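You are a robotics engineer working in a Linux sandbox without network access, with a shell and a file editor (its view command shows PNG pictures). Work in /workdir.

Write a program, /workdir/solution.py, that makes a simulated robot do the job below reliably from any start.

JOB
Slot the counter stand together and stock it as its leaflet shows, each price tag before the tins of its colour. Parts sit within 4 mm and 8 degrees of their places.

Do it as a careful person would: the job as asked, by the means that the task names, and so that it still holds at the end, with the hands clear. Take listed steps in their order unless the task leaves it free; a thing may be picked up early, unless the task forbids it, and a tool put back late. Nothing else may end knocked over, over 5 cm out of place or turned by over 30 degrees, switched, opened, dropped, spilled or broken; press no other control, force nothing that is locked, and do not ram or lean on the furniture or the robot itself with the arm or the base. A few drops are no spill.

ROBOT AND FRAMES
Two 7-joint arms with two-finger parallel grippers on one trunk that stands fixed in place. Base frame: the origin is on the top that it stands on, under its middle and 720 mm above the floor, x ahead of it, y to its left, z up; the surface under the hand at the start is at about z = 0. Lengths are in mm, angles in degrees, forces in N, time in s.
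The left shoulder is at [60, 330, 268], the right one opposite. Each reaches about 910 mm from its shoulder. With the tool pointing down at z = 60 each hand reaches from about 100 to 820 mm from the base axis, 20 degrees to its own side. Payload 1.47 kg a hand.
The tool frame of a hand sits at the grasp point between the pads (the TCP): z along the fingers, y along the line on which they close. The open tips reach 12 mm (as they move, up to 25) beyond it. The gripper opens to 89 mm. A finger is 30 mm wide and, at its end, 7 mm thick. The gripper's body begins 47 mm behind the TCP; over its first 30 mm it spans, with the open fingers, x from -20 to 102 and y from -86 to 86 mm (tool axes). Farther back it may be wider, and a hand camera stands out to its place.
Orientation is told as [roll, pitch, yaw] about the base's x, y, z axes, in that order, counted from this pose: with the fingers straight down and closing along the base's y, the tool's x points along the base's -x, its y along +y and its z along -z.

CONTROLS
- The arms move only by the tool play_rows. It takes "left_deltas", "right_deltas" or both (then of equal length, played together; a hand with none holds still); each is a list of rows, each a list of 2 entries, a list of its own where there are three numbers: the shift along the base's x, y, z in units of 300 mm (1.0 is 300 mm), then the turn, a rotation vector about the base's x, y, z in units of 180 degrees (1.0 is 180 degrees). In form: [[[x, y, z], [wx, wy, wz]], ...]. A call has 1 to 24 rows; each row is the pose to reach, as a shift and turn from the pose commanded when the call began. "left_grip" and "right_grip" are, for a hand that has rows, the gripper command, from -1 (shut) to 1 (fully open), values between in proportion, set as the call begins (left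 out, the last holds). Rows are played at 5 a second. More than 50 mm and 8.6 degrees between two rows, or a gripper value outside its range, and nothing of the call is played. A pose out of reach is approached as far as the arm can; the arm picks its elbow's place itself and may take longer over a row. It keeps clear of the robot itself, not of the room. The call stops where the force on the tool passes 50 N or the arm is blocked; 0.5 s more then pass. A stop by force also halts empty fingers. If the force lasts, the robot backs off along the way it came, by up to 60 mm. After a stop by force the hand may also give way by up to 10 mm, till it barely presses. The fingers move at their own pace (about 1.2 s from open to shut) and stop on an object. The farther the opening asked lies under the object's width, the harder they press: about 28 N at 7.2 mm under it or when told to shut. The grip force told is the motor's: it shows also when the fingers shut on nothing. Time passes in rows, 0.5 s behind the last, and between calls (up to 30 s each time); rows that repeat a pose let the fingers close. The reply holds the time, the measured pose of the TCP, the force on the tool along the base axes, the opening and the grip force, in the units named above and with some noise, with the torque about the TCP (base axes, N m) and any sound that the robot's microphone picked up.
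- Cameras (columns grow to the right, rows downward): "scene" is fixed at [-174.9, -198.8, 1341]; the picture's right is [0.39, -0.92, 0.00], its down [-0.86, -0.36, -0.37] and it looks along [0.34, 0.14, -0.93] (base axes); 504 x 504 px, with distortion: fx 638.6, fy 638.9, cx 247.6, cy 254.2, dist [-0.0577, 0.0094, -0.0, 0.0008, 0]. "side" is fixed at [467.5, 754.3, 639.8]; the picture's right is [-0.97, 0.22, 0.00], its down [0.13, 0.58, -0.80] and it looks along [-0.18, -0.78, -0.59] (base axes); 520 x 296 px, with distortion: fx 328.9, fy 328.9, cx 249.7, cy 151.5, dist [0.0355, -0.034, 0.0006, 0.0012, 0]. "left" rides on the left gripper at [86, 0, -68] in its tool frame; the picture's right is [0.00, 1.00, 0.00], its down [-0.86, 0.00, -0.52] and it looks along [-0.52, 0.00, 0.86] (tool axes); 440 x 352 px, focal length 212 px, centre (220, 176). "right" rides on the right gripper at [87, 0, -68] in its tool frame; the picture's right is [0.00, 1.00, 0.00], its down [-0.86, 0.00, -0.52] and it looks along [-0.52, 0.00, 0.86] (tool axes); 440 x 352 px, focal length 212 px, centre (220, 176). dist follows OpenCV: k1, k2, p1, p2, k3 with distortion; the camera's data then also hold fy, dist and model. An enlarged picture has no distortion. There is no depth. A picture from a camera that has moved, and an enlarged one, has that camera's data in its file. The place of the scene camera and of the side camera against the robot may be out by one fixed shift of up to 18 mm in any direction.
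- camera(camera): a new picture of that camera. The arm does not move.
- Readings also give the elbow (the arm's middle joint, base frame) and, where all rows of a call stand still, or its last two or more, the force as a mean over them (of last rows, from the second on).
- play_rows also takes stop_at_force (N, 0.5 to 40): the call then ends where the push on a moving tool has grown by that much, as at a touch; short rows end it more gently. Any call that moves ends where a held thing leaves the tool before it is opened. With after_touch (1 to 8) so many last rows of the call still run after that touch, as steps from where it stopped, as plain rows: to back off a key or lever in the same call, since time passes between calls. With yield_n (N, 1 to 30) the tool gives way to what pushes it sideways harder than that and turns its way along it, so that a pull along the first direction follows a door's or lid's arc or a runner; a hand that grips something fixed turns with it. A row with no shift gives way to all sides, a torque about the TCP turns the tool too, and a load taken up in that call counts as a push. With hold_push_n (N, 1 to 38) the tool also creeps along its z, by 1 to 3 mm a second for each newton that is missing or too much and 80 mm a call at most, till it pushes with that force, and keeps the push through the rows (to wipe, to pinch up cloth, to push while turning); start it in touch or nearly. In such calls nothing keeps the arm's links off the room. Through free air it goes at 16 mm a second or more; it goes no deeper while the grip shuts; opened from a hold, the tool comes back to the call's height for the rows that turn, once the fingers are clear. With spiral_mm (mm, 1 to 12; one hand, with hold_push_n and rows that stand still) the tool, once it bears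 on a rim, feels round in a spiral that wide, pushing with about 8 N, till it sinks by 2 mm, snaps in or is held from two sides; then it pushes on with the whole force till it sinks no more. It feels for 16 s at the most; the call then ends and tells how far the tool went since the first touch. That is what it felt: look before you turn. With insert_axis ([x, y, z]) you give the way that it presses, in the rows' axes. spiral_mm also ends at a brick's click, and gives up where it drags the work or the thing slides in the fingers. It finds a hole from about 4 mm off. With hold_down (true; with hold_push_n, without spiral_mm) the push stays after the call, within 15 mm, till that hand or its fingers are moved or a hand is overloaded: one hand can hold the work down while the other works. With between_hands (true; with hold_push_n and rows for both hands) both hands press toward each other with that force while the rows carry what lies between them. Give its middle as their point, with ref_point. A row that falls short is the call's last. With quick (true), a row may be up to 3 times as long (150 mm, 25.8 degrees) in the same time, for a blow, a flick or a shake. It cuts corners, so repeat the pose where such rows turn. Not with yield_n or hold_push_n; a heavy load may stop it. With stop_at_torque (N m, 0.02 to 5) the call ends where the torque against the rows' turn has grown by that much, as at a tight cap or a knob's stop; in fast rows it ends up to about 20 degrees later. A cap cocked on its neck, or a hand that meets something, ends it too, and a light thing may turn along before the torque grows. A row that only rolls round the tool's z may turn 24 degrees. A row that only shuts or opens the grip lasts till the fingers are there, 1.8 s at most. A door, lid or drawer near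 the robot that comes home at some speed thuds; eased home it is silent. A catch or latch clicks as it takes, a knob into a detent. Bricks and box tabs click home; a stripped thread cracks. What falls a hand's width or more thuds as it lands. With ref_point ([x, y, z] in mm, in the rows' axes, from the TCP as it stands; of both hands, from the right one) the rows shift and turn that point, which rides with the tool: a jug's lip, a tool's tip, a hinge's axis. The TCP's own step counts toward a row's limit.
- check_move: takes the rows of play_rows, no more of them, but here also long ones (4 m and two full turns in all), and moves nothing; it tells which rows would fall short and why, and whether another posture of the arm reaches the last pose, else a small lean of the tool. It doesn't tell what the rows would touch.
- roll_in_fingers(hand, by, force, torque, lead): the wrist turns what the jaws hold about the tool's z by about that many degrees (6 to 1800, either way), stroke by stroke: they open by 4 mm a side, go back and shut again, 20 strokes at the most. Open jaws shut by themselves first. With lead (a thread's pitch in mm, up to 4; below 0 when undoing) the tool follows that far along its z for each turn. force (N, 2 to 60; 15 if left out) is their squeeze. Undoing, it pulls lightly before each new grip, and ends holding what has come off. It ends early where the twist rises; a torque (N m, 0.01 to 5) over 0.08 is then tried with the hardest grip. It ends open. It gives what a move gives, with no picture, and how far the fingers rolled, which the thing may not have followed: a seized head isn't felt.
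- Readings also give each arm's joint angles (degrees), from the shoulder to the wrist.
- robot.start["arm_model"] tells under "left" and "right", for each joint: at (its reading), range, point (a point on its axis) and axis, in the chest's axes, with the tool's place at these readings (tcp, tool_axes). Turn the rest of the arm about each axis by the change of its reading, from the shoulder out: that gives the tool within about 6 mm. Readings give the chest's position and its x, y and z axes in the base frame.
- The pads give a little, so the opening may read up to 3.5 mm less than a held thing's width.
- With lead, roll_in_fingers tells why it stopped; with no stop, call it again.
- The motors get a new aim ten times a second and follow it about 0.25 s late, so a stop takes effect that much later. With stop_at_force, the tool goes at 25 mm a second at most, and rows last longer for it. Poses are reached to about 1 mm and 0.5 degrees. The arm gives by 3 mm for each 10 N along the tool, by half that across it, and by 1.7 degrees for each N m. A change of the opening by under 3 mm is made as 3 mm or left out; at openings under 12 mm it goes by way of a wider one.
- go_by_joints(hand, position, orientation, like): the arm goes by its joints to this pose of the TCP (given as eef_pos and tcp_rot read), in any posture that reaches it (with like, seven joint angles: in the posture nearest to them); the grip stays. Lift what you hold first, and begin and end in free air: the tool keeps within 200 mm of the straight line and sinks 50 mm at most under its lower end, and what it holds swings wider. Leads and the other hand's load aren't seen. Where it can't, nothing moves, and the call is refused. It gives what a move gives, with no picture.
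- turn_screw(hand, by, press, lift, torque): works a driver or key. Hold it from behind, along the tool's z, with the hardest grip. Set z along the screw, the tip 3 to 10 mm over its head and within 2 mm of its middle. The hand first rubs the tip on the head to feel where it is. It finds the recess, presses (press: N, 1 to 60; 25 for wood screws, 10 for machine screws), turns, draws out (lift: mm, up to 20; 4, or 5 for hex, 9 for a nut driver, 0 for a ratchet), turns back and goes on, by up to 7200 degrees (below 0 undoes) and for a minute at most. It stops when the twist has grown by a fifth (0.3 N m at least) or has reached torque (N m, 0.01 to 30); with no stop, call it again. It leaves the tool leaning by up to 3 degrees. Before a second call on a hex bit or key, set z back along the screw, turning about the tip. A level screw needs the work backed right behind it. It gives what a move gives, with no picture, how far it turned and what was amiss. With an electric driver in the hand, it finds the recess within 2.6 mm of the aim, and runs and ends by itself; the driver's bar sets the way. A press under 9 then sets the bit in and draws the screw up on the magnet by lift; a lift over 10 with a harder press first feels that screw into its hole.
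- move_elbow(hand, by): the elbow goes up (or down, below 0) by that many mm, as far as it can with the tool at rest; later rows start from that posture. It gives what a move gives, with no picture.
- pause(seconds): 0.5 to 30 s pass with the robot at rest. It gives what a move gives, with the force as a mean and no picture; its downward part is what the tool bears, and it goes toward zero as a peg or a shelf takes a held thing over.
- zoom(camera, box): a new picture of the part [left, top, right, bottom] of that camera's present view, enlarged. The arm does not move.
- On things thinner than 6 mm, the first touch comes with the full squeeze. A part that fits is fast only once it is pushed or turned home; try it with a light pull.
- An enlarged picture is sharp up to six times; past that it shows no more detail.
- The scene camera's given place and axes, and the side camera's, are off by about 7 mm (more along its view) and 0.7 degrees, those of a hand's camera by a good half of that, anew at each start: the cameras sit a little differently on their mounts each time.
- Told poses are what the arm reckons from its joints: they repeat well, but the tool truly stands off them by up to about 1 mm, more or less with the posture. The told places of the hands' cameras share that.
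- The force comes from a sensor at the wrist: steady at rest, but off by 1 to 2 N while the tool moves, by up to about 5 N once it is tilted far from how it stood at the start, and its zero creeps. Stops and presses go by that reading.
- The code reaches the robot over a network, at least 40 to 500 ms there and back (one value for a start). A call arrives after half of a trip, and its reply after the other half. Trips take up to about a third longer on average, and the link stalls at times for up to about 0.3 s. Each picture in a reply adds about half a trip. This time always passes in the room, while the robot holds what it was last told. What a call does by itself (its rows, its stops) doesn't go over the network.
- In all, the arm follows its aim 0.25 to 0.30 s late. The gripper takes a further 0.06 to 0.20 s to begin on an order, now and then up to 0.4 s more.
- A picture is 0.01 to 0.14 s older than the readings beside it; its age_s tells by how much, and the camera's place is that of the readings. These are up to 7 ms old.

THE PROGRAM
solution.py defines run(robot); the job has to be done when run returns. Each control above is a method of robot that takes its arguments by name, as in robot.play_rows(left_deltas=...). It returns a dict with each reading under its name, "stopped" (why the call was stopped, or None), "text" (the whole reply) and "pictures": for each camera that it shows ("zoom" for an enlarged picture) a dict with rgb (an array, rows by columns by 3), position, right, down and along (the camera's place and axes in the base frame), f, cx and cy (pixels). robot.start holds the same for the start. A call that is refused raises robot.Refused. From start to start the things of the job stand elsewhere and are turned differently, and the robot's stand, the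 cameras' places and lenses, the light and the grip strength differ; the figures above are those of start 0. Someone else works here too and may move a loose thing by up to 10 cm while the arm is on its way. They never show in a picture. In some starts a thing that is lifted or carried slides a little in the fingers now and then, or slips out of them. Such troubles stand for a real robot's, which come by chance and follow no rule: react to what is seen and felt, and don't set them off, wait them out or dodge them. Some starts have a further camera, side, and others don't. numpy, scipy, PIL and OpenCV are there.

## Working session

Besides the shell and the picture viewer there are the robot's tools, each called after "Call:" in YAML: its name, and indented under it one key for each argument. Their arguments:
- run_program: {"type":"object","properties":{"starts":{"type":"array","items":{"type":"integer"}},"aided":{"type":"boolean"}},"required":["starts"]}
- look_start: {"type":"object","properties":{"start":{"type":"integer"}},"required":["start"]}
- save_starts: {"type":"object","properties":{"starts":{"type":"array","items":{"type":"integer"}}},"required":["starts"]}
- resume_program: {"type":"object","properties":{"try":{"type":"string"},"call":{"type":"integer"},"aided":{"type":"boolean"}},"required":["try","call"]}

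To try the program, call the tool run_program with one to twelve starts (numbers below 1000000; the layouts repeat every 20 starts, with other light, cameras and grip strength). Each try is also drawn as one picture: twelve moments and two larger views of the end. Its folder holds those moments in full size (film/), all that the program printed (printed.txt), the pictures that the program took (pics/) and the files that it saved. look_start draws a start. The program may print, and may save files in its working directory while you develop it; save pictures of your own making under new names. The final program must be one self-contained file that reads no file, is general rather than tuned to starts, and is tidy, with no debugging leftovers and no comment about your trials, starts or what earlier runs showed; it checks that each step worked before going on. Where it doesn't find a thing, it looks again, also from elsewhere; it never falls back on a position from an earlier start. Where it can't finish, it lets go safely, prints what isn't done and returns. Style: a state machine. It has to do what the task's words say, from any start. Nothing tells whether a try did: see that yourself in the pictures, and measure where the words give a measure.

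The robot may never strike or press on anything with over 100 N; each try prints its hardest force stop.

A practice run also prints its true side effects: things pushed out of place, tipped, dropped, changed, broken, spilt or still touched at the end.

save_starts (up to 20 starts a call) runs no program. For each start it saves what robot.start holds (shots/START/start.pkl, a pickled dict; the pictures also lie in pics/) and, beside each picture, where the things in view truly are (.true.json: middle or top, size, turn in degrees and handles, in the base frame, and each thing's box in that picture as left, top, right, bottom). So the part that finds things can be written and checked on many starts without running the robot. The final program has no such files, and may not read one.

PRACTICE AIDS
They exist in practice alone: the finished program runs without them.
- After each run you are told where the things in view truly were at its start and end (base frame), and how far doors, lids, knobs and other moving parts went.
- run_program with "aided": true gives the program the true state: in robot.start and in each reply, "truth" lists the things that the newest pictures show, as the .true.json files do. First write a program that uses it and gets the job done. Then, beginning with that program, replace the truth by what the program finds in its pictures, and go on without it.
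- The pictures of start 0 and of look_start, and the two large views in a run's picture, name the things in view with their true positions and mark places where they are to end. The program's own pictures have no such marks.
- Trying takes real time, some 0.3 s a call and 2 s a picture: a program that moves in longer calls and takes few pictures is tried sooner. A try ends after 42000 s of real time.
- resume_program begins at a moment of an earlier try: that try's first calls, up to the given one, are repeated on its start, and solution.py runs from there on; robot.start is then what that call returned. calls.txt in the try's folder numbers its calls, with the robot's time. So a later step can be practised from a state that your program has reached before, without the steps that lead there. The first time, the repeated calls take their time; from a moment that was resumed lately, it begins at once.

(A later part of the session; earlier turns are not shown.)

```bash
cd /workdir && cat src/80_layout.py
```

```text
# ------------------------------------------------------------------ layout

SLANTS = apply(yaws(np.arange(0, 360, 45)), [(0.7, 0, 1)])[:, 0]  # directions to look down from


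def tilted(circle_part, step, tilts):
    """Turns with each of the tilts about a part's length, at headings over so many degrees."""
    return (yaws(np.arange(0, circle_part, step))[:, None] @ pose_of(turn=np.outer(tilts, X))).reshape(-1, 4, 4)


def levelled(pose):
    """The pose turned the least way, so that one of its axes stands upright."""
    axis = pose[:3, np.abs(pose[2, :3]).argmax()]
    axis = axis * np.sign(axis[2])
    return pose_of(pose[:3, 3], unit(np.cross(axis, Z)) * angle(axis, Z)) @ moved(pose, -pose[:3, 3])


def around(place, reach, height):
    """Points that fill a box on the table round a place."""
    return grid(span(reach, reach), span(reach, reach), (2, height)) + place * [1, 1, 0]


def edge_points(body, most=60):
    return apply(body.pose, body.shape.dots[thinned(len(body.shape.dots), most)])


def resting_play(part):
    """How far a part at rest may well be off from where it was seen, in its own six directions."""
    level = np.sqrt(1 - np.minimum(part.pose[2, :3] ** 2, 1))
    turns = {TIN: (0.5, 0.5, 0), TAG: (3, 1, 3)}.get(part.shape, (1, 0.4, 0.6))
    return np.r_[0.8 + 2.2 * level, turns]


def slid(tool, hold, reach):
    """Poses to which a part may have slid and turned between the pads."""
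    steps = reach * grid(span(1, 0.1), [0], span(0.6, 0.15), [0], span(1, 0.125), [0])
    return tool @ pose_of(steps[:, :3] + 12 * Z, steps[:, 3:]) @ pose_of(-12 * Z) @ hold


def held_play(hold):
    """The same for a part in the fingers, which can slide and turn between the pads."""
    across = np.minimum(np.abs(hold[1, :3]), 1)
    return np.r_[2 + 3 * np.sqrt(1 - across**2), 0.5 + 2.5 * across]


class Layout:
    """The things of the job, and the ways to find them."""

    AREA = np.array([[110, -560], [560, 560]])
    # The merits of a thing that is gone, that is where it should be, that a search may take, and beyond doubt.
    ABSENT, SURE, FOUND, PLAIN = 0.13, 0.3, 0.37, 0.55
    STATION_PLAY = np.array([0.6, 0.6, 0.6, 0.08, 0.08, 0.08])

    def __init__(self, cell):
        self.cell = cell
        self.foot, self.leaflet = Body("stand foot", FOOT, "grey"), Body("leaflet", LEAFLET, "paper")
        self.rack, self.tray = Body("board rack", RACK, "wood"), Body("tray", TRAY, "grey")
        self.crates, self.carton = Body("crates", CRATES, "blue"), Body("carton", CARTON)
        self.boards = [Body("header board", CROSS["header"], "brown"),
                       Body("side board", SIDE, "red"), Body("side board", SIDE, "red"),
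                       Body("middle board", CROSS["middle"], "orange"), Body("front board", CROSS["front"], "cream")]
        self.tins = [Body(f"{flavour} tin", TIN, flavour) for flavour in FLAVOURS * 2]
        self.tags = [Body(f"{flavour} tag", TAG, flavour) for flavour in FLAVOURS]
        self.parts = self.boards + self.tins + self.tags
        cell.bodies += [self.foot, self.leaflet, self.rack, self.tray, self.crates, self.carton, *self.parts]
        self.overview, self.flavours, self.last_seen, self.missing = [], None, {}, set()

    def places(self, step, heights=(0,), near=None, reach=0):
        """Places all over the work area, or round one place."""
        low, high = self.AREA if near is None else near[:2] + [[-reach], [reach]]
        return grid(np.arange(low[0], high[0], step), np.arange(low[1], high[1], step), heights)

    def find(self, views, body, places, turns, play, tries=4, sure=SURE):
        """Search for a body; it is left out of the model if it isn't found."""
        body.base = None
        found = search(views, body, self.cell.known(), places, turns, play, tries) > sure
        if not found:
            body.pose = None
        return found

    def wider_looks(self):
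        """The wide views of the work area, again and again, each time with one more from elsewhere."""
        yield self.overview
        for y, side in ((0, 0.5), (-280, 0.3), (280, -0.3), (0, -0.5), (-280, -0.2), (280, 0.2)):
            station = self.cell.look(around(np.array([330, y, 0]), 170, 60), [(-0.3, side, 1)])
            self.overview += self.cell.shoot(station)
            yield self.overview

    def from_two_sides(self, points, towards, grain=0.5):
        """Views of the points from about one of the directions, and from the far side of that."""
        first = self.cell.look(points, towards)
        views = self.cell.shoot(first, points, grain)
        back = 0.6 * unit((points.mean(0) - first.pose[:3, 3]) * [1, 1, 0]) + Z
        return views + self.cell.shoot(self.cell.look(points, apply(yaws([-60, 0, 60]), [back])[:, 0]), points, grain)

    # the foot and the cameras

    def find_anywhere(self, body, headings):
        if not any(self.find(views, body, self.places(10), yaws(headings), np.array([9, 9, 0, 0, 0, 5]), 6,
                             max(0.42 - 0.04 * looks, self.SURE)) for looks, views in enumerate(self.wider_looks())):
            raise Unseen(f"the {body.name} is not to be seen")

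    def take_overview(self):
        for arm in self.cell.arms.values():
            arm.park()
        self.overview = self.cell.shoot(self.cell.station("scene"), grid(*self.AREA.T, [0]))

    def sight_foot(self, station):
        """Close views of the foot, where its corners show in the first, and how much better it fits turned about."""
        foot, start, results = self.foot, self.foot.pose, []
        wide = self.cell.shoot(station, around(foot.place, 260, 40), 3)
        station.camera.balance(wide[0])
        for turn in (0, 180):
            merit = search(wide, foot, self.cell.known(), self.places(7, near=start[:3, 3], reach=100),
                           yaws(heading(start) + turn + span(6, 6)), np.array([6, 6, 6, 0.6, 0.6, 3]))
            results.append((merit, foot.pose))
        merit, foot.pose = best_of(results)
        if merit < self.SURE:
            foot.pose = start
            return []
        views, turned = self.cell.shoot(station, foot.corners), results[1][0] - results[0][0]
        fit(views, [foot], [foot], {foot: np.array([9, 9, 9, 1, 1, 2])}, (4, 2.5, 1.5, 1))
        foot.pose = foot.pose @ pose_of(turn=180 * (turned > 0) * Z)
        corners = views[0].pixels(apply(foot.pose, FOOT_BOX))
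        foot.pose = pose_of(foot.place * [1, 1, 0], heading(foot.pose) * Z)
        return [(views, corners, turned)]

    def calibrate(self):
        """Look at the foot from several sides, to learn where it is and how each camera sits."""
        cell, foot = self.cell, self.foot
        sightings = self.sight_foot(cell.station("scene"))
        if not sightings:
            self.overview = [view for view in self.overview if view.camera.name in HANDS]
        for arm in cell.arms.values():
            for towards in ((0, 0.7, 1), (-0.55, 0, 1), (0, -0.7, 1))[::SENSE[arm.hand]]:
                station = cell.look(edge_points(foot), [towards], [arm])
                sightings += self.sight_foot(station)
                self.overview += cell.shoot(station)
                if not sightings:
                    raise Unseen("the stand's foot is lost from sight")
            arm.park()
        views = [view for some, _, _ in sightings for view in some]
        play = {foot: np.array([20, 20, 0.2, 0.02, 0.02, 5]),
                **{view.camera: np.array([9, 9, 9, 0.8, 0.8, 0.8]) for view in views}}
        starts = [thing.pose for thing in play]

        def misses(state):
            for (thing, scale), start, step in zip(play.items(), starts, state.reshape(-1, 6)):
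                thing.pose = start @ pose_of(*(scale * step).reshape(2, 3))
            return np.concatenate([state, *((some[0].pixels(apply(foot.pose, FOOT_BOX)) - corners).ravel() / 8
                                            for some, corners, _ in sightings)])

        misses(least_squares(misses, np.zeros(6 * len(play)), loss="soft_l1").x)
        foot.pose = foot.pose @ pose_of(turn=180 * (sum(turned for _, _, turned in sightings) > 0) * Z)
        fit(views, [foot], [foot], {**play, **{view.station: self.STATION_PLAY for view in views}})
        agreed = [some[0].camera.name for some, _, _ in sightings if merit_of(some, foot, [foot]) > self.FOUND]
        if min(map(agreed.count, HANDS)) < 2 or max(apart(np.eye(4), cell.cameras[hand].pose)[1] for hand in HANDS) > 3:
            raise Unseen("the views of the stand's foot don't agree")

    # the surroundings

    def read_leaflet(self):
        """Find the leaflet and read from it the flavours' order, left to right."""
        cell, leaflet = self.cell, self.leaflet
        places = grid(np.arange(380, 620, 7), np.arange(-200, 460, 7), [0])
        poses = (pose_of(places)[:, None] @ yaws(span(16, 8) - 90)).reshape(-1, 4, 4)
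        for views in self.wider_looks():
            if read_plan_view(views, leaflet, cell.known(), poses)[1] > 0.3:
                points = apply(leaflet.pose @ SHEET, grid((-100, 210), (0, 200), [1]))
                close = cell.shoot(cell.look(points, [(leaflet.pose @ SHEET)[:3, 2] + Z]), points, 1.2)
                steps = grid(span(24, 3), span(24, 3), [0], [0], [0], span(12, 4))
                near = leaflet.pose @ pose_of(steps[:, :3], steps[:, 3:])
                self.flavours, score = read_plan_view(close, leaflet, cell.known(), near)
                if score > 0.5:
                    climb(close + views, leaflet, cell.known(), np.array([8, 14, 0, 0, 0, 7]))
                    return
            leaflet.pose = None
        raise Unseen("the leaflet is not to be read")

    def find_crates(self):
        """Place the crates where the views turn blue across their edges."""
        poses = pose_of(grid(np.arange(320, 560, 5), np.arange(-520, -40, 5), [0]), -90 * Z)
        inward, scores = 10 * CRATES.ways[:, [1, 0, 2]], 0
        for view in self.overview:
            blue = cv2.morphologyEx(np.float32(view.likeness("blue") > 0.3), cv2.MORPH_CLOSE, np.ones((15, 15)))
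            clear = (1 - blue) * open_pixels(view, self.crates, self.cell.known(), 0)
            scores += (view.read(blue, apply(poses, CRATES.dots + inward))
                       * view.read(clear, apply(poses, CRATES.dots - inward))).mean(-1)
        if scores.max() > 0.3:
            self.crates.pose = self.carton.pose = poses[scores > 0.9 * scores.max()].mean(0)

    def find_surroundings(self):
        self.read_leaflet()
        self.find_crates()
        self.find_anywhere(self.rack, np.arange(-180, 0, 7.5))
        self.cell.keep_out = [HEAD, LOW_ZONE]

    # loose parts

    def ways_to_rest(self, part, near, reach):
        """How a part may rest, the likeliest first: places, turns, play, and a bonus to its merit."""
        def anywhere(step, heights):
            return self.places(step, heights, near, reach)

        half = part.shape.high
        if part in self.last_seen:
            last = self.last_seen[part]
            yield last[:3, 3] + grid(span(9, 3), span(9, 3), span(4, 4)), moved(last, -last[None, :3, 3]), 3 * ANY_WAY, 0.02
        if part.shape is TIN:
            yield anywhere(6, [half[2] + 2]), yaws([-90]), (5, 5, 2, 0.5, 0.5, 0), 0.08
            yield anywhere(7, [half[1] + 2]), tilted(180, 12, [90]), (5, 2, 5, 2, 7, 0), 0
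        elif part.shape is TAG:
            rail = grid(span(100, 3), [RAIL_Y], [RAIL_TOP + TAG_BRIDGE - half[2]])
            yield apply(self.tray.pose, rail), yaws([heading(self.tray.pose)]), (3, 2, 1, 1, 0.3, 1), 0.1
            yield anywhere(5, [half[2] + 2]), tilted(180, 15, [0]), (4, 4, 2, 1, 0.3, 8), 0.04
            yield anywhere(5, [half[1] + 2]), tilted(180, 15, [90]), (4, 2, 4, 1, 8, 0.3), 0.04
            yield anywhere(5, [half[2]]), tilted(180, 15, (-60, -30, 30, 60)), (4, 4, 4, 15, 6, 10), 0
        else:
            rows = apply(self.rack.pose, grid(span(120, 6), span(100, 3), [RACK_TOP + half[2]]))
            ways = heading(self.rack.pose) + np.array([0, 180] if part.shape is SIDE else [0])
            yield rows, yaws(*(way + span(4, 2) for way in ways)), (5, 2.5, 0.5, 0.3, 0.2, 1), 0.1
            yield anywhere(10, [half[1] + 2]), tilted(360, 8, (-90, 90)), (8, 2, 8, 1, 5, 1), 0
        if part in self.last_seen or part in self.missing:
            for low in (10, 70):
                yield anywhere(12, low + np.arange(0, 60, 12)), ANY_TURN, np.repeat([min(0.3 * norm(half), 9), 10], 3), -0.04

    def find_part(self, views, part, near=None, reach=0):
        """Search for a part round a place, or all over the work area."""
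        results, part.base = [(0, None)], None
        for places, turns, play, bonus in self.ways_to_rest(part, near, reach):
            merit = search(views, part, self.cell.known(), places, turns, np.array(play))
            if merit > self.FOUND:
                results.append((merit + bonus, part.pose))
            if bonus >= 0.08 and merit + bonus > self.PLAIN + 0.2 * (part in self.last_seen):
                break
        part.pose = best_of(results)[1]
        return part.pose is not None

    def find_boards(self):
        views = self.from_two_sides(apply(self.rack.pose, grid((-130, 130), (-100, 100), (8, 130))),
                                    [(-0.15, 0.45, 1), (-0.15, -0.45, 1)])
        for board in self.boards:
            self.find_part(views, board)
        climb(views, self.rack, self.cell.known(), np.array([9, 9, 0, 0, 0, 2]))
        self.reconcile(views, [self.rack, *self.boards])

    def find_goods(self):
        for views in self.wider_looks():
            found = [tin.place for tin in self.tins if self.find_part(views, tin)]
            if len(found) > 2:
                break
        else:
            raise Unseen("the tins are not to be seen")
        middle = np.mean(found, 0) * [1, 1, 0] - 30 * X
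        views = self.from_two_sides(middle + grid((-130, 110), (-140, 170), (12, 60)), [(0, 0.4, 1), (0, -0.4, 1)])
        views += [view for view in self.overview if view.camera.name == "scene"]
        for tin in self.tins:
            if tin.pose is None or not self.confirm(views, tin, np.array([3, 3, 2, 0.3, 0.3, 0])):
                self.find_part(views, tin, middle, 230)
        self.find_tray(views, middle)
        self.reconcile(views, [self.tray, *self.tins])
        for tag in self.tags:
            self.find_part(views, tag, self.tray.place, 230)

    def find_tray(self, views, near):
        """Its rail hardly shows, so the tins tell which way it faces: they stand towards its back."""
        tray, play = self.tray, np.array([8, 8, 0, 0, 0, 4])
        if not self.find(views, tray, self.places(8, near=near, reach=80), yaws(np.arange(-180, 0, 6)), play, 4, 0.2):
            raise Unseen("the tray is not to be seen")
        if sum(apply(inv(tray.pose), tin.place)[1] for tin in self.tins if tin.pose is not None) < 0:
            tray.pose = tray.pose @ pose_of(turn=180 * Z)
            climb(views, tray, self.cell.known(), play / 2)

    def reconcile(self, views, bodies):
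        """Fit the bodies and the places of the cameras together, so that the views agree."""
        bodies = [body for body in bodies if body.pose is not None]
        fit(views, bodies, self.cell.known(), {**{view.station: 2 * self.STATION_PLAY for view in views},
                                               **{body: resting_play(body) for body in bodies}}, (3, 2, 1.5, 1))

    def lose(self, part):
        """Take a part out of the model, and remember where to look for it."""
        self.last_seen[part], self.cell.keep_out = part.pose, [HEAD, LOW_ZONE]
        part.base = None
        part.pose = None

    def confirm(self, views, part, play):
        """Fit a part to the views; it counts as lost if they don't show it about where it should be."""
        start = part.pose
        if climb(views, part, self.cell.known(), play) > self.SURE:
            if part.shape is TIN and part in self.last_seen and upside_down(views, part, self.cell.known()):
                part.pose = part.pose @ pose_of(turn=180 * X)
            return True
        part.pose = start
        self.lose(part)
        return False

    def audit(self, views):
        """Lose each loose part that the views should show but don't; True if all are there."""
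        bodies, loose = self.cell.known(), self.cell.obstacles()
        missing = [part for part in self.parts
                   if part in loose and part.base is None and share_in_sight(views, part, bodies) > 0.2
                   and evidence(views, part, bodies, part.pose[None], 2).prod() < self.ABSENT**2]
        for part in missing:
            self.lose(part)
        return not missing

    def follow(self, views, body):
        """Search round its place for a thing that holds parts, in case it has been moved."""
        bodies = self.cell.known()
        merit, start = climb(views, body, bodies, np.array([3, 3, 0, 0, 0, 1])), body.pose
        if search(views, body, bodies, self.places(6, near=body.place, reach=115),
                  yaws(heading(start) + span(40, 5)), np.array([5, 5, 0, 0, 0, 3])) < max(merit + 0.08, 0.25):
            body.pose = start

    def look_round(self, part):
        """Look closely where a part was last seen, for it and for all that has been moved; True if it is found."""
        holder = self.rack if part in self.boards else self.tray
        near = self.last_seen.get(part, holder.pose)[:3, 3]
        views = self.from_two_sides(around(near, 150, 70), CHANCE.permutation(SLANTS)[:3] + 0.4 * Z)
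        self.audit(views)
        for body in (self.foot, self.rack, self.tray):
            if share_in_sight(views, body, self.cell.known()) > 0.4:
                self.follow(views, body)
        for lost in self.parts:
            if lost is part or lost.own_pose is None and lost not in self.missing:
                self.find_part(views, lost, near, 220)
                if lost.pose is not None and norm((lost.place - near)[:2]) > 130 and not self.stands_ready(lost):
                    self.lose(lost)
        return part.pose is not None

    def seek(self, part):
        """Look for a lost part where it was last seen, and then all over the work area."""
        for arm in self.cell.arms.values():
            arm.rise()
        last = self.last_seen.get(part)
        if self.look_round(part) or self.last_seen.get(part) is not last and self.look_round(part):
            return
        self.missing.add(part)
        self.take_overview()
        for views in self.wider_looks():
            if self.find_part(views, part):
                self.lose(part)
                if self.look_round(part):
                    self.missing.remove(part)
                    break
        self.overview = []

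    def study(self, part):
        """Look closely at the ends of a part that lies about, to learn just how it lies and which way up."""
        cell, views, half = self.cell, [], part.shape.high
        length = np.eye(3)[half.argmax()]
        for end in (-length, length):
            face = apply(part.pose, (half.max() + 1) * end + 0.7 * grid(*[span(1, 1)] * 3) * half * (1 - length))
            views += cell.shoot(cell.look(face, [0.7 * part.pose[:3, :3] @ end + Z]),
                                apply(part.pose, part.shape.corners + 6 * unit(part.shape.corners)))
        results, stations = [], {view.station: self.STATION_PLAY for view in views}
        for level, turn in itertools.product((False, True), [0] if part.shape in (TIN, SIDE) else (0, 180)):
            part.pose = best_of(results or [(0, part.pose)])[1] @ pose_of(turn=turn * X)
            if level:
                part.pose = levelled(part.pose)
            turns = 0.3 + 4 * np.abs(part.pose[2, :3]) if level else (8, 4, 4)
            climb(views, part, cell.known(), np.r_[4, 4, 5, turns])
            fit(views, [part], cell.known(), {part: np.r_[3, 3, 3, turns], **stations})
            merit = evidence(views, part, cell.known(), part.pose[None], 0.3).mean()
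            results.append((merit + (0.03 * part.pose[2, 2] + 0.04 * level) * (part.shape is TAG), part.pose))
        part.pose = best_of(results)[1]
        return self.confirm(views, part, 0.3 * ANY_WAY)

    def squared(self, part):
        """The part's pose without the slight tilt that its measurement may have."""
        level = levelled(part.pose)
        return level if apart(level, part.pose)[1] < 4.5 else part.pose

    def stands_ready(self, part):
        """Whether a part stands upright; a tag has to be on the tray's rail as well."""
        pose = inv(self.tray.pose) @ part.pose
        return pose[2, 2] > 0.97 and (part.shape is not TAG or abs(pose[1, 3] - RAIL_Y) < 4 and pose[2, 3] > 21)

    def update(self, name):
        """Find what is lost, and make sure of the next part if it lies about."""
        for part in 2 * self.parts:
            if part.own_pose is None and (part.name == name or part not in self.missing):
                self.seek(part)
        parts = [part for part in self.cell.known() if part.name == name and part.base is None]
        if not parts:
            raise Unseen(f"the {name} is not to be seen")
        self.cell.keep_out = [HEAD]
        for part in parts:
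            if not self.stands_ready(part) and not self.study(part):
                raise Unseen(f"the {name} is not where it was")

    # the stand

    def built(self):
        return [self.foot] + [part for part in self.parts if part.base is self.foot]

    def stand_shows(self, views):
        """Fit the stand to the views; True if they show it about where it should be."""
        foot, bodies = self.foot, self.cell.known()
        fit(views, self.built(), bodies, {foot: np.array([3, 3, 0.5, 0, 0, 0.6])}, (4, 2.5, 1.5))
        merits = [merit_of(views, body, bodies) for body in self.built() if share_in_sight(views, body, bodies) > 0.1]
        return bool(merits) and max(np.median(merits), merits[0] - 0.1) > self.SURE

    def follow_foot(self, views):
        """Make sure where the stand is; it may have been moved."""
        foot = self.foot
        foot.pose = start = pose_of(foot.place * [1, 1, 0], heading(foot.pose) * Z)
        if not self.stand_shows(views):
            self.follow(views, foot)
            if not self.stand_shows(views):
                foot.pose = start
                raise Unseen("the stand is not where it was")

    def look_at_stand(self):
        """Views of all that is built, from the front and from behind."""
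        self.follow_foot(self.cell.shoot(self.cell.look(around(self.foot.place, 190, 60), [Z])))
        points = np.vstack([edge_points(body, 16) for body in self.built()])
        return self.from_two_sides(points, [Z - 0.7 * self.foot.pose[:3, 1]])

    def gauge(self, views, part, play, poses=()):
        """Measure a part against the stand, in the frame of the first view; returns the part's merit."""
        foot, bodies = self.foot, self.cell.known()
        frames = {foot: np.array([3, 3, 1, 0.1, 0.1, 0.6]),
                  **{view.station: 3 * self.STATION_PLAY for view in views if view.station is not views[0].station}}
        fit(views, self.built(), bodies, frames, (4, 2.5, 1.5))
        results = [(climb(views, part, bodies, play), part.pose)]
        if len(poses):
            scan(views, part, bodies, poses, 1.5)
            results.append((climb(views, part, bodies, play / 2) - 0.01, part.pose))
        part.pose = best_of(results)[1]
        fit(views, [*self.built(), part], bodies, {**frames, part: play / 2}, (1.5, 1, 0.7))
        return merit_of(views, part, bodies)
```

```bash
cd /workdir && cat src/90_job.py src/65_seats.py
```

```text
# ----------------------------------------------------------- state machine

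class State(Enum):
    """Each state is the name of its method in Job."""
    DRAW_IN = "draw_in"
    CALIBRATE = "calibrate"
    CHART = "chart"
    CHOOSE = "choose"
    REACH = "reach"
    GRASP = "grasp"
    SLIDE = "slide"
    CARRY = "carry"
    HAND_OVER = "hand_over"
    AIM = "aim"
    LOWER = "lower"
    PRESS = "press"
    EASE_OFF = "ease_off"
    SET_DOWN = "set_down"
    RELEASE = "release"
    CHECK = "check"
    INSPECT = "inspect"
    RECOVER = "recover"
    GIVE_UP = "give_up"
    DONE = None


class Job:
    """The state machine. Each state does one step, checks it, and returns the next state."""

    SEAT_SHIFT, SEAT_TURN, SIDE_LEAN = 3.2, 6.5, 1.5  # how well a part has to sit
    MOST_TRIES, MOST_SETBACKS = 12, 40
    NUDGES = 1.5 * np.array([0 * X, 0 * X, X, -X, Y, -Y])  # added to the aim, after so many misses

    def __init__(self, robot):
        self.cell = Cell(robot)
        self.layout = self.planner = None
        self.seats, self.move = [], None
        self.spot = None  # the tool pose at which the hand is to work next
        self.resume, self.setbacks, self.misses = State.DRAW_IN, 0, 0

    def run(self, state=State.DRAW_IN):
        while state is not State.DONE:
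            try:
                state = getattr(self, state.value)()
            except Setback as setback:
                print(f"Setback: {setback}.")
                self.setbacks, self.cell.whim = self.setbacks + 1, min(self.cell.whim + 12, 48)
                state = State.RECOVER if self.setbacks < self.MOST_SETBACKS else State.GIVE_UP

    # getting to know the place

    def draw_in(self):
        for arm in self.cell.arms.values():
            arm.draw_in()
        self.resume = State.CALIBRATE
        return self.resume

    def calibrate(self):
        self.cell.forget()
        self.layout = Layout(self.cell)
        self.planner = Planner(self.cell, self.layout)
        self.layout.take_overview()
        self.layout.find_anywhere(self.layout.foot, np.arange(0, 360, 7.5))
        self.layout.calibrate()
        return State.CHART

    def chart(self):
        self.layout.find_surroundings()
        self.layout.find_boards()
        self.layout.find_goods()
        self.seats = seats_for(self.layout.flavours)
        self.resume, self.cell.whim, self.layout.overview = State.INSPECT, 0, []
        return State.CHOOSE

    # one part

    def choose(self):
        seat = next((seat for seat in self.seats if seat.part is None), None)
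        if seat is None:
            return State.INSPECT
        seat.tries += 1
        if seat.tries > self.MOST_TRIES:
            return State.GIVE_UP
        self.layout.update(seat.name)
        self.move, self.misses = self.planner.next_move(seat), 0
        return State.REACH

    def hover(self, pose, grip):
        """Bring the hand over the place where it holds the part in that pose."""
        arm, part, tool = self.move.arm, self.move.part, pose @ grip
        self.spot = tool
        height = clear_height(part.shape, pose, [body for body in self.cell.obstacles() if body is not part])
        arm.travel(*posture(arm.hand, moved(tool, np.outer((height, height / 2, 0), way_up(tool)))))

    def second_look(self, pose, towards):
        """A station of the other hand's camera, or else of the scene's, to see the part at about that pose."""
        arm = self.move.arm
        busy = posture(arm.hand, moved(pose @ self.move.grip, np.outer((0, 70, 140), Z)))
        try:
            return self.cell.look(edge_points(self.move.part), towards, [arm.other],
                                  np.vstack([arm.joints, busy[~np.isnan(busy[:, 0])]]))
        except Unseen:
            return self.cell.station("scene")

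    def confirm(self):
        """Measure the loose part under the hand; False if it isn't there."""
        cell, part = self.cell, self.move.part
        views = cell.shoot(cell.station(self.move.arm.hand), part.corners, 1)
        if share_in_sight(views, part, cell.known()) < 0.15:
            views += cell.shoot(self.second_look(part.pose, SLANTS), part.corners, 1)
        return self.layout.confirm(views, part, resting_play(part))

    def reach(self):
        move, planned = self.move, self.move.part.pose
        move.arm.set_gap(move.width + move.play)
        self.hover(planned, move.grip)
        if not self.layout.audit(self.cell.shoot(self.cell.station(move.arm.hand))):
            return State.CHOOSE
        return State.GRASP if self.confirm() and np.less(apart(planned, move.part.pose), (6, 20)).all() else State.CHOOSE

    def close_on(self, move, pose):
        """Bring the fingers round the part, which has that pose, and shut them."""
        arm, tool = move.arm, pose @ move.grip
        arm.glide(moved(tool, 45 * way_up(tool)), 15)
        arm.feel_to(tool, 4)
        arm.set_gap(0)
        if not -3.5 < arm.gap - move.width < 3:
            arm.set_gap(max(arm.gap, move.width) + move.play)
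            raise Setback(f"the fingers missed the {move.part.name}")
        arm.other.load = None
        arm.load, arm.hold = move.part, inv(move.grip)

    def let_go(self, move):
        arm = move.arm
        arm.load = None
        arm.set_gap(move.width + move.play)
        arm.glide(moved(arm.target, 45 * way_up(arm.target)), 8)

    def check_hold(self):
        arm = self.move.arm
        if arm.gap < self.move.width / 2:
            self.layout.lose(arm.load)
            arm.load = self.spot = None
            raise Setback(f"the {self.move.part.name} slipped out of the fingers")

    def height(self):
        """How high the part is over its goal."""
        return self.move.part.place[2] - self.move.goal[2, 3]

    def engaged(self):
        """Whether the part is so far in its seat that pulling it out could take others along."""
        move = self.move
        return bool(move.seat and self.height() < move.seat.lead - 7 and apart(move.part.pose, move.goal)[1] < 12
                    and norm((move.part.pose - move.goal)[:2, 3]) < 8)

    def grasp(self):
        move, arm, source = self.move, self.move.arm, self.layout.squared(self.move.part)
        self.close_on(move, source)
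        if move.slides:
            return State.SLIDE
        if self.engaged():
            return State.AIM
        tool = arm.target
        arm.feel_to(moved(tool, 30 * Z), force=15)
        arm.glide(moved(tool, clear_height(move.part.shape, source, self.cell.obstacles()) * Z), 15)
        return State.CARRY

    def slide(self):
        arm = self.move.arm
        arm.feel_to(moved(arm.target, 2 * Z), force=15)
        arm.feel_to(moved(arm.target, (self.move.goal - self.move.part.pose)[:3, 3] * [1, 1, 0]), force=10)
        return State.SET_DOWN

    def carry(self):
        move = self.move
        self.check_hold()
        self.hover(move.goal, inv(move.arm.hold))
        self.check_hold()
        return State.HAND_OVER if move.then else State.AIM if move.seat else State.SET_DOWN

    def hand_over(self):
        """Hold the part out, measure it, and take it with the other hand."""
        cell, part, give, take = self.cell, self.move.part, self.move, self.move.then
        give.arm.glide(give.goal @ inv(give.arm.hold), 15)
        take.arm.set_gap(take.width + 2 * take.play)
        tool = part.pose @ take.grip
        start = posture(take.arm.hand, moved(tool, [PASSING_WAY * way_up(tool)]))[0]
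        take.arm.follow(None if np.isnan(start[0]) else take.arm.route(start))
        views = [view for hand in HANDS for view in cell.shoot(cell.station(hand), part.corners, 1)]
        self.check_hold()
        scan(views, part, cell.known(), slid(give.arm.tool, give.arm.hold, 12), 1.5)
        if climb(views, part, cell.known(), 3 * ANY_WAY) < self.layout.SURE:
            raise Setback(f"the {part.name} is not seen in the fingers")
        give.arm.hold = inv(give.arm.tool) @ part.pose
        self.close_on(take, part.pose)
        self.move, self.misses = take, 0
        self.let_go(give)
        give.arm.park()
        return State.CARRY

    def watch(self):
        """Views of the seat and the part, from the working hand and from the other one."""
        move, arm, cell = self.move, self.move.arm, self.cell
        corners = apply(move.goal, move.part.shape.corners)
        points = np.vstack([corners, corners + (move.seat.lead + 6) * Z, move.goal[:3, 3] + grid(*[(-40, 40)] * 3)])
        views, ways = cell.shoot(cell.station(arm.hand), points, 1), move.seat.watched_from(self.layout.foot)
        for towards in [ways] if share_in_sight(views, move.part, cell.known()) > 0.1 else [ways[:1], ways[-1:]]:
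            views += cell.shoot(self.second_look(move.goal, towards), points, 1)
        return views

    def aim(self):
        """Come down to just over the seat, and measure how the part hangs against it."""
        move, arm, part, foot = self.move, self.move.arm, self.move.part, self.layout.foot
        in_foot, before = inv(foot.pose) @ move.goal, foot.pose
        if self.height() > move.seat.lead + 8:
            self.layout.follow_foot(self.cell.shoot(self.cell.station(arm.hand)))
            move.goal = foot.pose @ in_foot
            if apart(before, foot.pose)[0] > 8:
                return State.CARRY
            arm.feel_to(moved(move.goal @ inv(arm.hold), (move.seat.lead + 6) * Z))
        merit = self.layout.gauge(self.watch(), part, held_play(arm.hold),
                                  slid(arm.tool, arm.hold, 32 if self.misses else 16))
        move.goal = foot.pose @ in_foot
        self.check_hold()
        if merit < self.layout.SURE:
            raise Setback(f"the {part.name} is not seen in the fingers")
        arm.hold = inv(arm.tool) @ part.pose
        if hand_room((move.goal @ inv(arm.hold))[None], arm.gap, self.cell.obstacles())[0] < -1:
            raise Setback(f"the {part.name} has slid too far in the fingers")
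        return State.LOWER

    def lower(self):
        """Lead the part into its seat with a light touch."""
        move, arm = self.move, self.move.arm
        for offset in move.seat.way_from(self.height()):
            offset = self.layout.foot.pose[:3, :3] @ (offset + self.NUDGES[self.misses % len(self.NUDGES)])
            if arm.glide(moved(move.goal @ inv(arm.hold), offset), 2, stop_at_force=min(8 + 2 * self.misses, 20)):
                return State.EASE_OFF
        return State.PRESS

    def press(self):
        """Press the part down until it bears, and tell by the depth whether it is home."""
        move, arm = self.move, self.move.arm
        weight = arm.force[2]
        for force in move.seat.pushes:
            stopped = arm.glide(moved(move.goal @ inv(arm.hold), -(5 + 0.45 * force) * Z), 2, stop_at_force=force)
            self.check_hold()
            if self.height() < 1.5:
                break
        if self.height() > 2.5 or not (stopped or arm.force[2] > weight + 3):
            return State.EASE_OFF
        if arm.force[2] > weight + 2:
            arm.glide(moved(arm.tool, 0.5 * Z))
        return State.RELEASE

    def ease_off(self):
        """Draw back a little from what is in the part's way, to measure again."""
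        self.check_hold()
        self.misses += 1
        if self.misses >= len(self.NUDGES):
            raise Setback(f"the {self.move.part.name} did not go home")
        self.move.arm.glide(moved(self.move.arm.tool, 4 * Z))
        return State.AIM

    def set_down(self):
        """Let the part down in a spare place until it bears."""
        arm = self.move.arm
        tool = moved(arm.target, -2 * Z) if self.move.slides else self.move.goal @ inv(arm.hold)
        if not self.move.slides:
            arm.feel_to(moved(tool, 10 * Z), 4)
        weight = arm.force[2]
        if not (arm.glide(moved(tool, -8 * Z), 2, stop_at_force=4) or arm.force[2] > weight + 2):
            raise Setback(f"the {self.move.part.name} found nothing to rest on")
        self.check_hold()
        return State.RELEASE

    def release(self):
        self.let_go(self.move)
        return State.CHECK

    def check(self):
        move, arm, part = self.move, self.move.arm, self.move.part
        if move.seat is None:
            self.confirm()
        elif self.layout.gauge(self.watch(), part, resting_play(part)) < self.layout.SURE:
            self.layout.lose(part)
        elif self.sits(part, move.seat):
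            move.seat.part, self.cell.whim = part, 0
            part.rest_on(self.layout.foot)
        self.spot = None
        arm.rise()
        return State.CHOOSE

    def sits(self, part, seat):
        pose = inv(self.layout.foot.pose @ seat.pose) @ part.pose
        turn = max(angle(pose[:3, 2], Z), 0 if part.shape is TIN else angle(np.abs(pose[:3, 0]), X))
        return norm(pose[:3, 3]) < self.SEAT_SHIFT and turn < (
            self.SIDE_LEAN if part.shape is SIDE and part.base is None else self.SEAT_TURN)

    # the end, and trouble

    def inspect(self):
        """Look over all that is built; what is out of its seat is done again."""
        layout, done = self.layout, [seat for seat in self.seats if seat.part]
        views = layout.look_at_stand()
        for seat in done:
            if layout.gauge(views, seat.part, resting_play(seat.part)) < layout.SURE or not self.sits(seat.part, seat):
                layout.lose(seat.part)
                seat.part = None
        if not all(seat.part for seat in self.seats):
            return State.CHOOSE
        for arm in self.cell.arms.values():
            arm.park()
        print("The stand is built and stocked.")
        return State.DONE

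    def recover(self):
        """Get the hands clear; then go on with the part in hand, put it aside, or take stock."""
        move = self.move
        if move and move.arm.load:
            self.check_hold()
            if self.engaged():
                return State.RELEASE
        for arm in self.cell.arms.values():
            arm.rise()
        self.misses += 1
        if move and move.arm.load and self.misses < 3 and not move.slides:
            return State.CARRY
        if self.spot is not None:
            move.arm.sore_spots.append(self.spot)
            self.spot = None
            if not move.arm.load and move.part.pose is not None:
                self.layout.lose(move.part)
        if not (move and move.arm.load):
            return self.resume
        self.move = self.planner.put_aside(move) or move
        return State.CARRY if self.misses < 12 else State.GIVE_UP

    def give_up(self):
        """Set down what is held, clear the hands and tell what is left to do."""
        if self.move and self.move.arm.load:
            arm, aside = self.move.arm, not self.engaged() and self.planner.put_aside(self.move)
            with suppress(Setback):
                if aside:
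                    self.hover(aside.goal, aside.grip)
            with suppress(Setback):
                arm.glide(moved(arm.tool, -arm.load.corners[:, 2].min() * Z), 3, stop_at_force=4)
                self.let_go(self.move)
        for arm in self.cell.arms.values():
            with suppress(Setback):
                arm.rise()
                arm.park()
        left = [seat.name for seat in self.seats if seat.part is None] if self.seats else ["the whole stand"]
        print("Not done:", ", ".join(left) or "the last look over the stand")
        return State.DONE


def run(robot):
    Job(robot).run()
# ------------------------------------------------------------------- seats

@dataclass
class Seat:
    """A part's place in the stand, in the foot's frame."""
    name: str
    pose: np.ndarray
    way_in: np.ndarray  # offsets from the place, from just clear of the seat to past all that may catch
    pushes: tuple = (15, 24)  # the forces to try in pressing the part home
    part: Body = None
    tries: int = 0

    @property
    def lead(self):
        return self.way_in[0, 2]

    def way_from(self, height):
        """What is left of the way in, for a part at that height."""
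        passed = max((self.way_in[:, 2] >= height).sum(), 1)
        return [np.minimum(self.way_in[passed - 1], (0, 0, height)), *self.way_in[passed:]]

    def poses(self, shape):
        """The part's poses in this seat that look alike, each with a cost for facing another way."""
        turns = span(180, 18)[1:] if shape is TIN else np.array([0] if shape is SIDE else [0, 180])
        return [(self.pose @ pose_of(turn=turn * Z), 0.06 * abs(turn)) for turn in turns]

    def watched_from(self, foot):
        """Directions from which a part in this seat shows its face."""
        turns = (-35, 0, 35, 145, 180, 215) if "board" in self.name else (-50, -25, 0, 25, 50)
        return [(foot.pose @ self.pose @ pose_of(turn=turn * Z))[:3, :3] @ (0, -1, 0.9) for turn in turns]


def seats_for(flavours):
    """The seats in the order of the leaflet's steps, for the flavours from left to right."""
    def straight(first_mouth, last_mouth):
        return np.outer((first_mouth + 4, last_mouth - 6), Z)

    side_z, groove, clip = PLATE_TOP + SIDE.high[2], GROOVE_TOP - PLATE_TOP, 2 * TAG_HALF[2] - TAG_BRIDGE
    seats = [Seat("side board", pose_of((x, 0, side_z), 90 * Z), straight(groove, groove))
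             for x in (-GROOVE_X, GROOVE_X)]
    for name in ("header", "middle", "front"):
        (y, floor), (height, depth) = SIDE_SLOTS[name], CROSS_BOARDS[name]
        top = side_z + floor - depth + height
        way_in = straight(side_rim(y + MOUTH_HALF) - floor + depth, side_rim(y) - floor)
        if name == "header":  # the sides rock until it holds them, so it straddles them beside their slots first
            way_in = np.array([way_in[0] - 4 * Y, (0, -4, depth - 8), (0, 0, depth - 12), way_in[1]])
        seats.append(Seat(f"{name} board", pose_of((0, y, top - height / 2)), way_in))
    columns = list(zip(flavours, (-RING_X, 0, RING_X)))
    seats += [Seat(f"{flavour} tag", pose_of((x, y, top + TAG_BRIDGE - TAG_HALF[2])), straight(clip, clip))
              for flavour, x in columns]
    ring = straight(RING_HEIGHT, RING_HEIGHT + 2)
    return seats + [Seat(f"{flavour} tin", pose_of((x, row, floor + TIN_HEIGHT / 2)), ring, (8, 16))
                    for row, floor in ((RING_Y, STEP_TOP), (-RING_Y, PLATE_TOP)) for flavour, x in columns]
```

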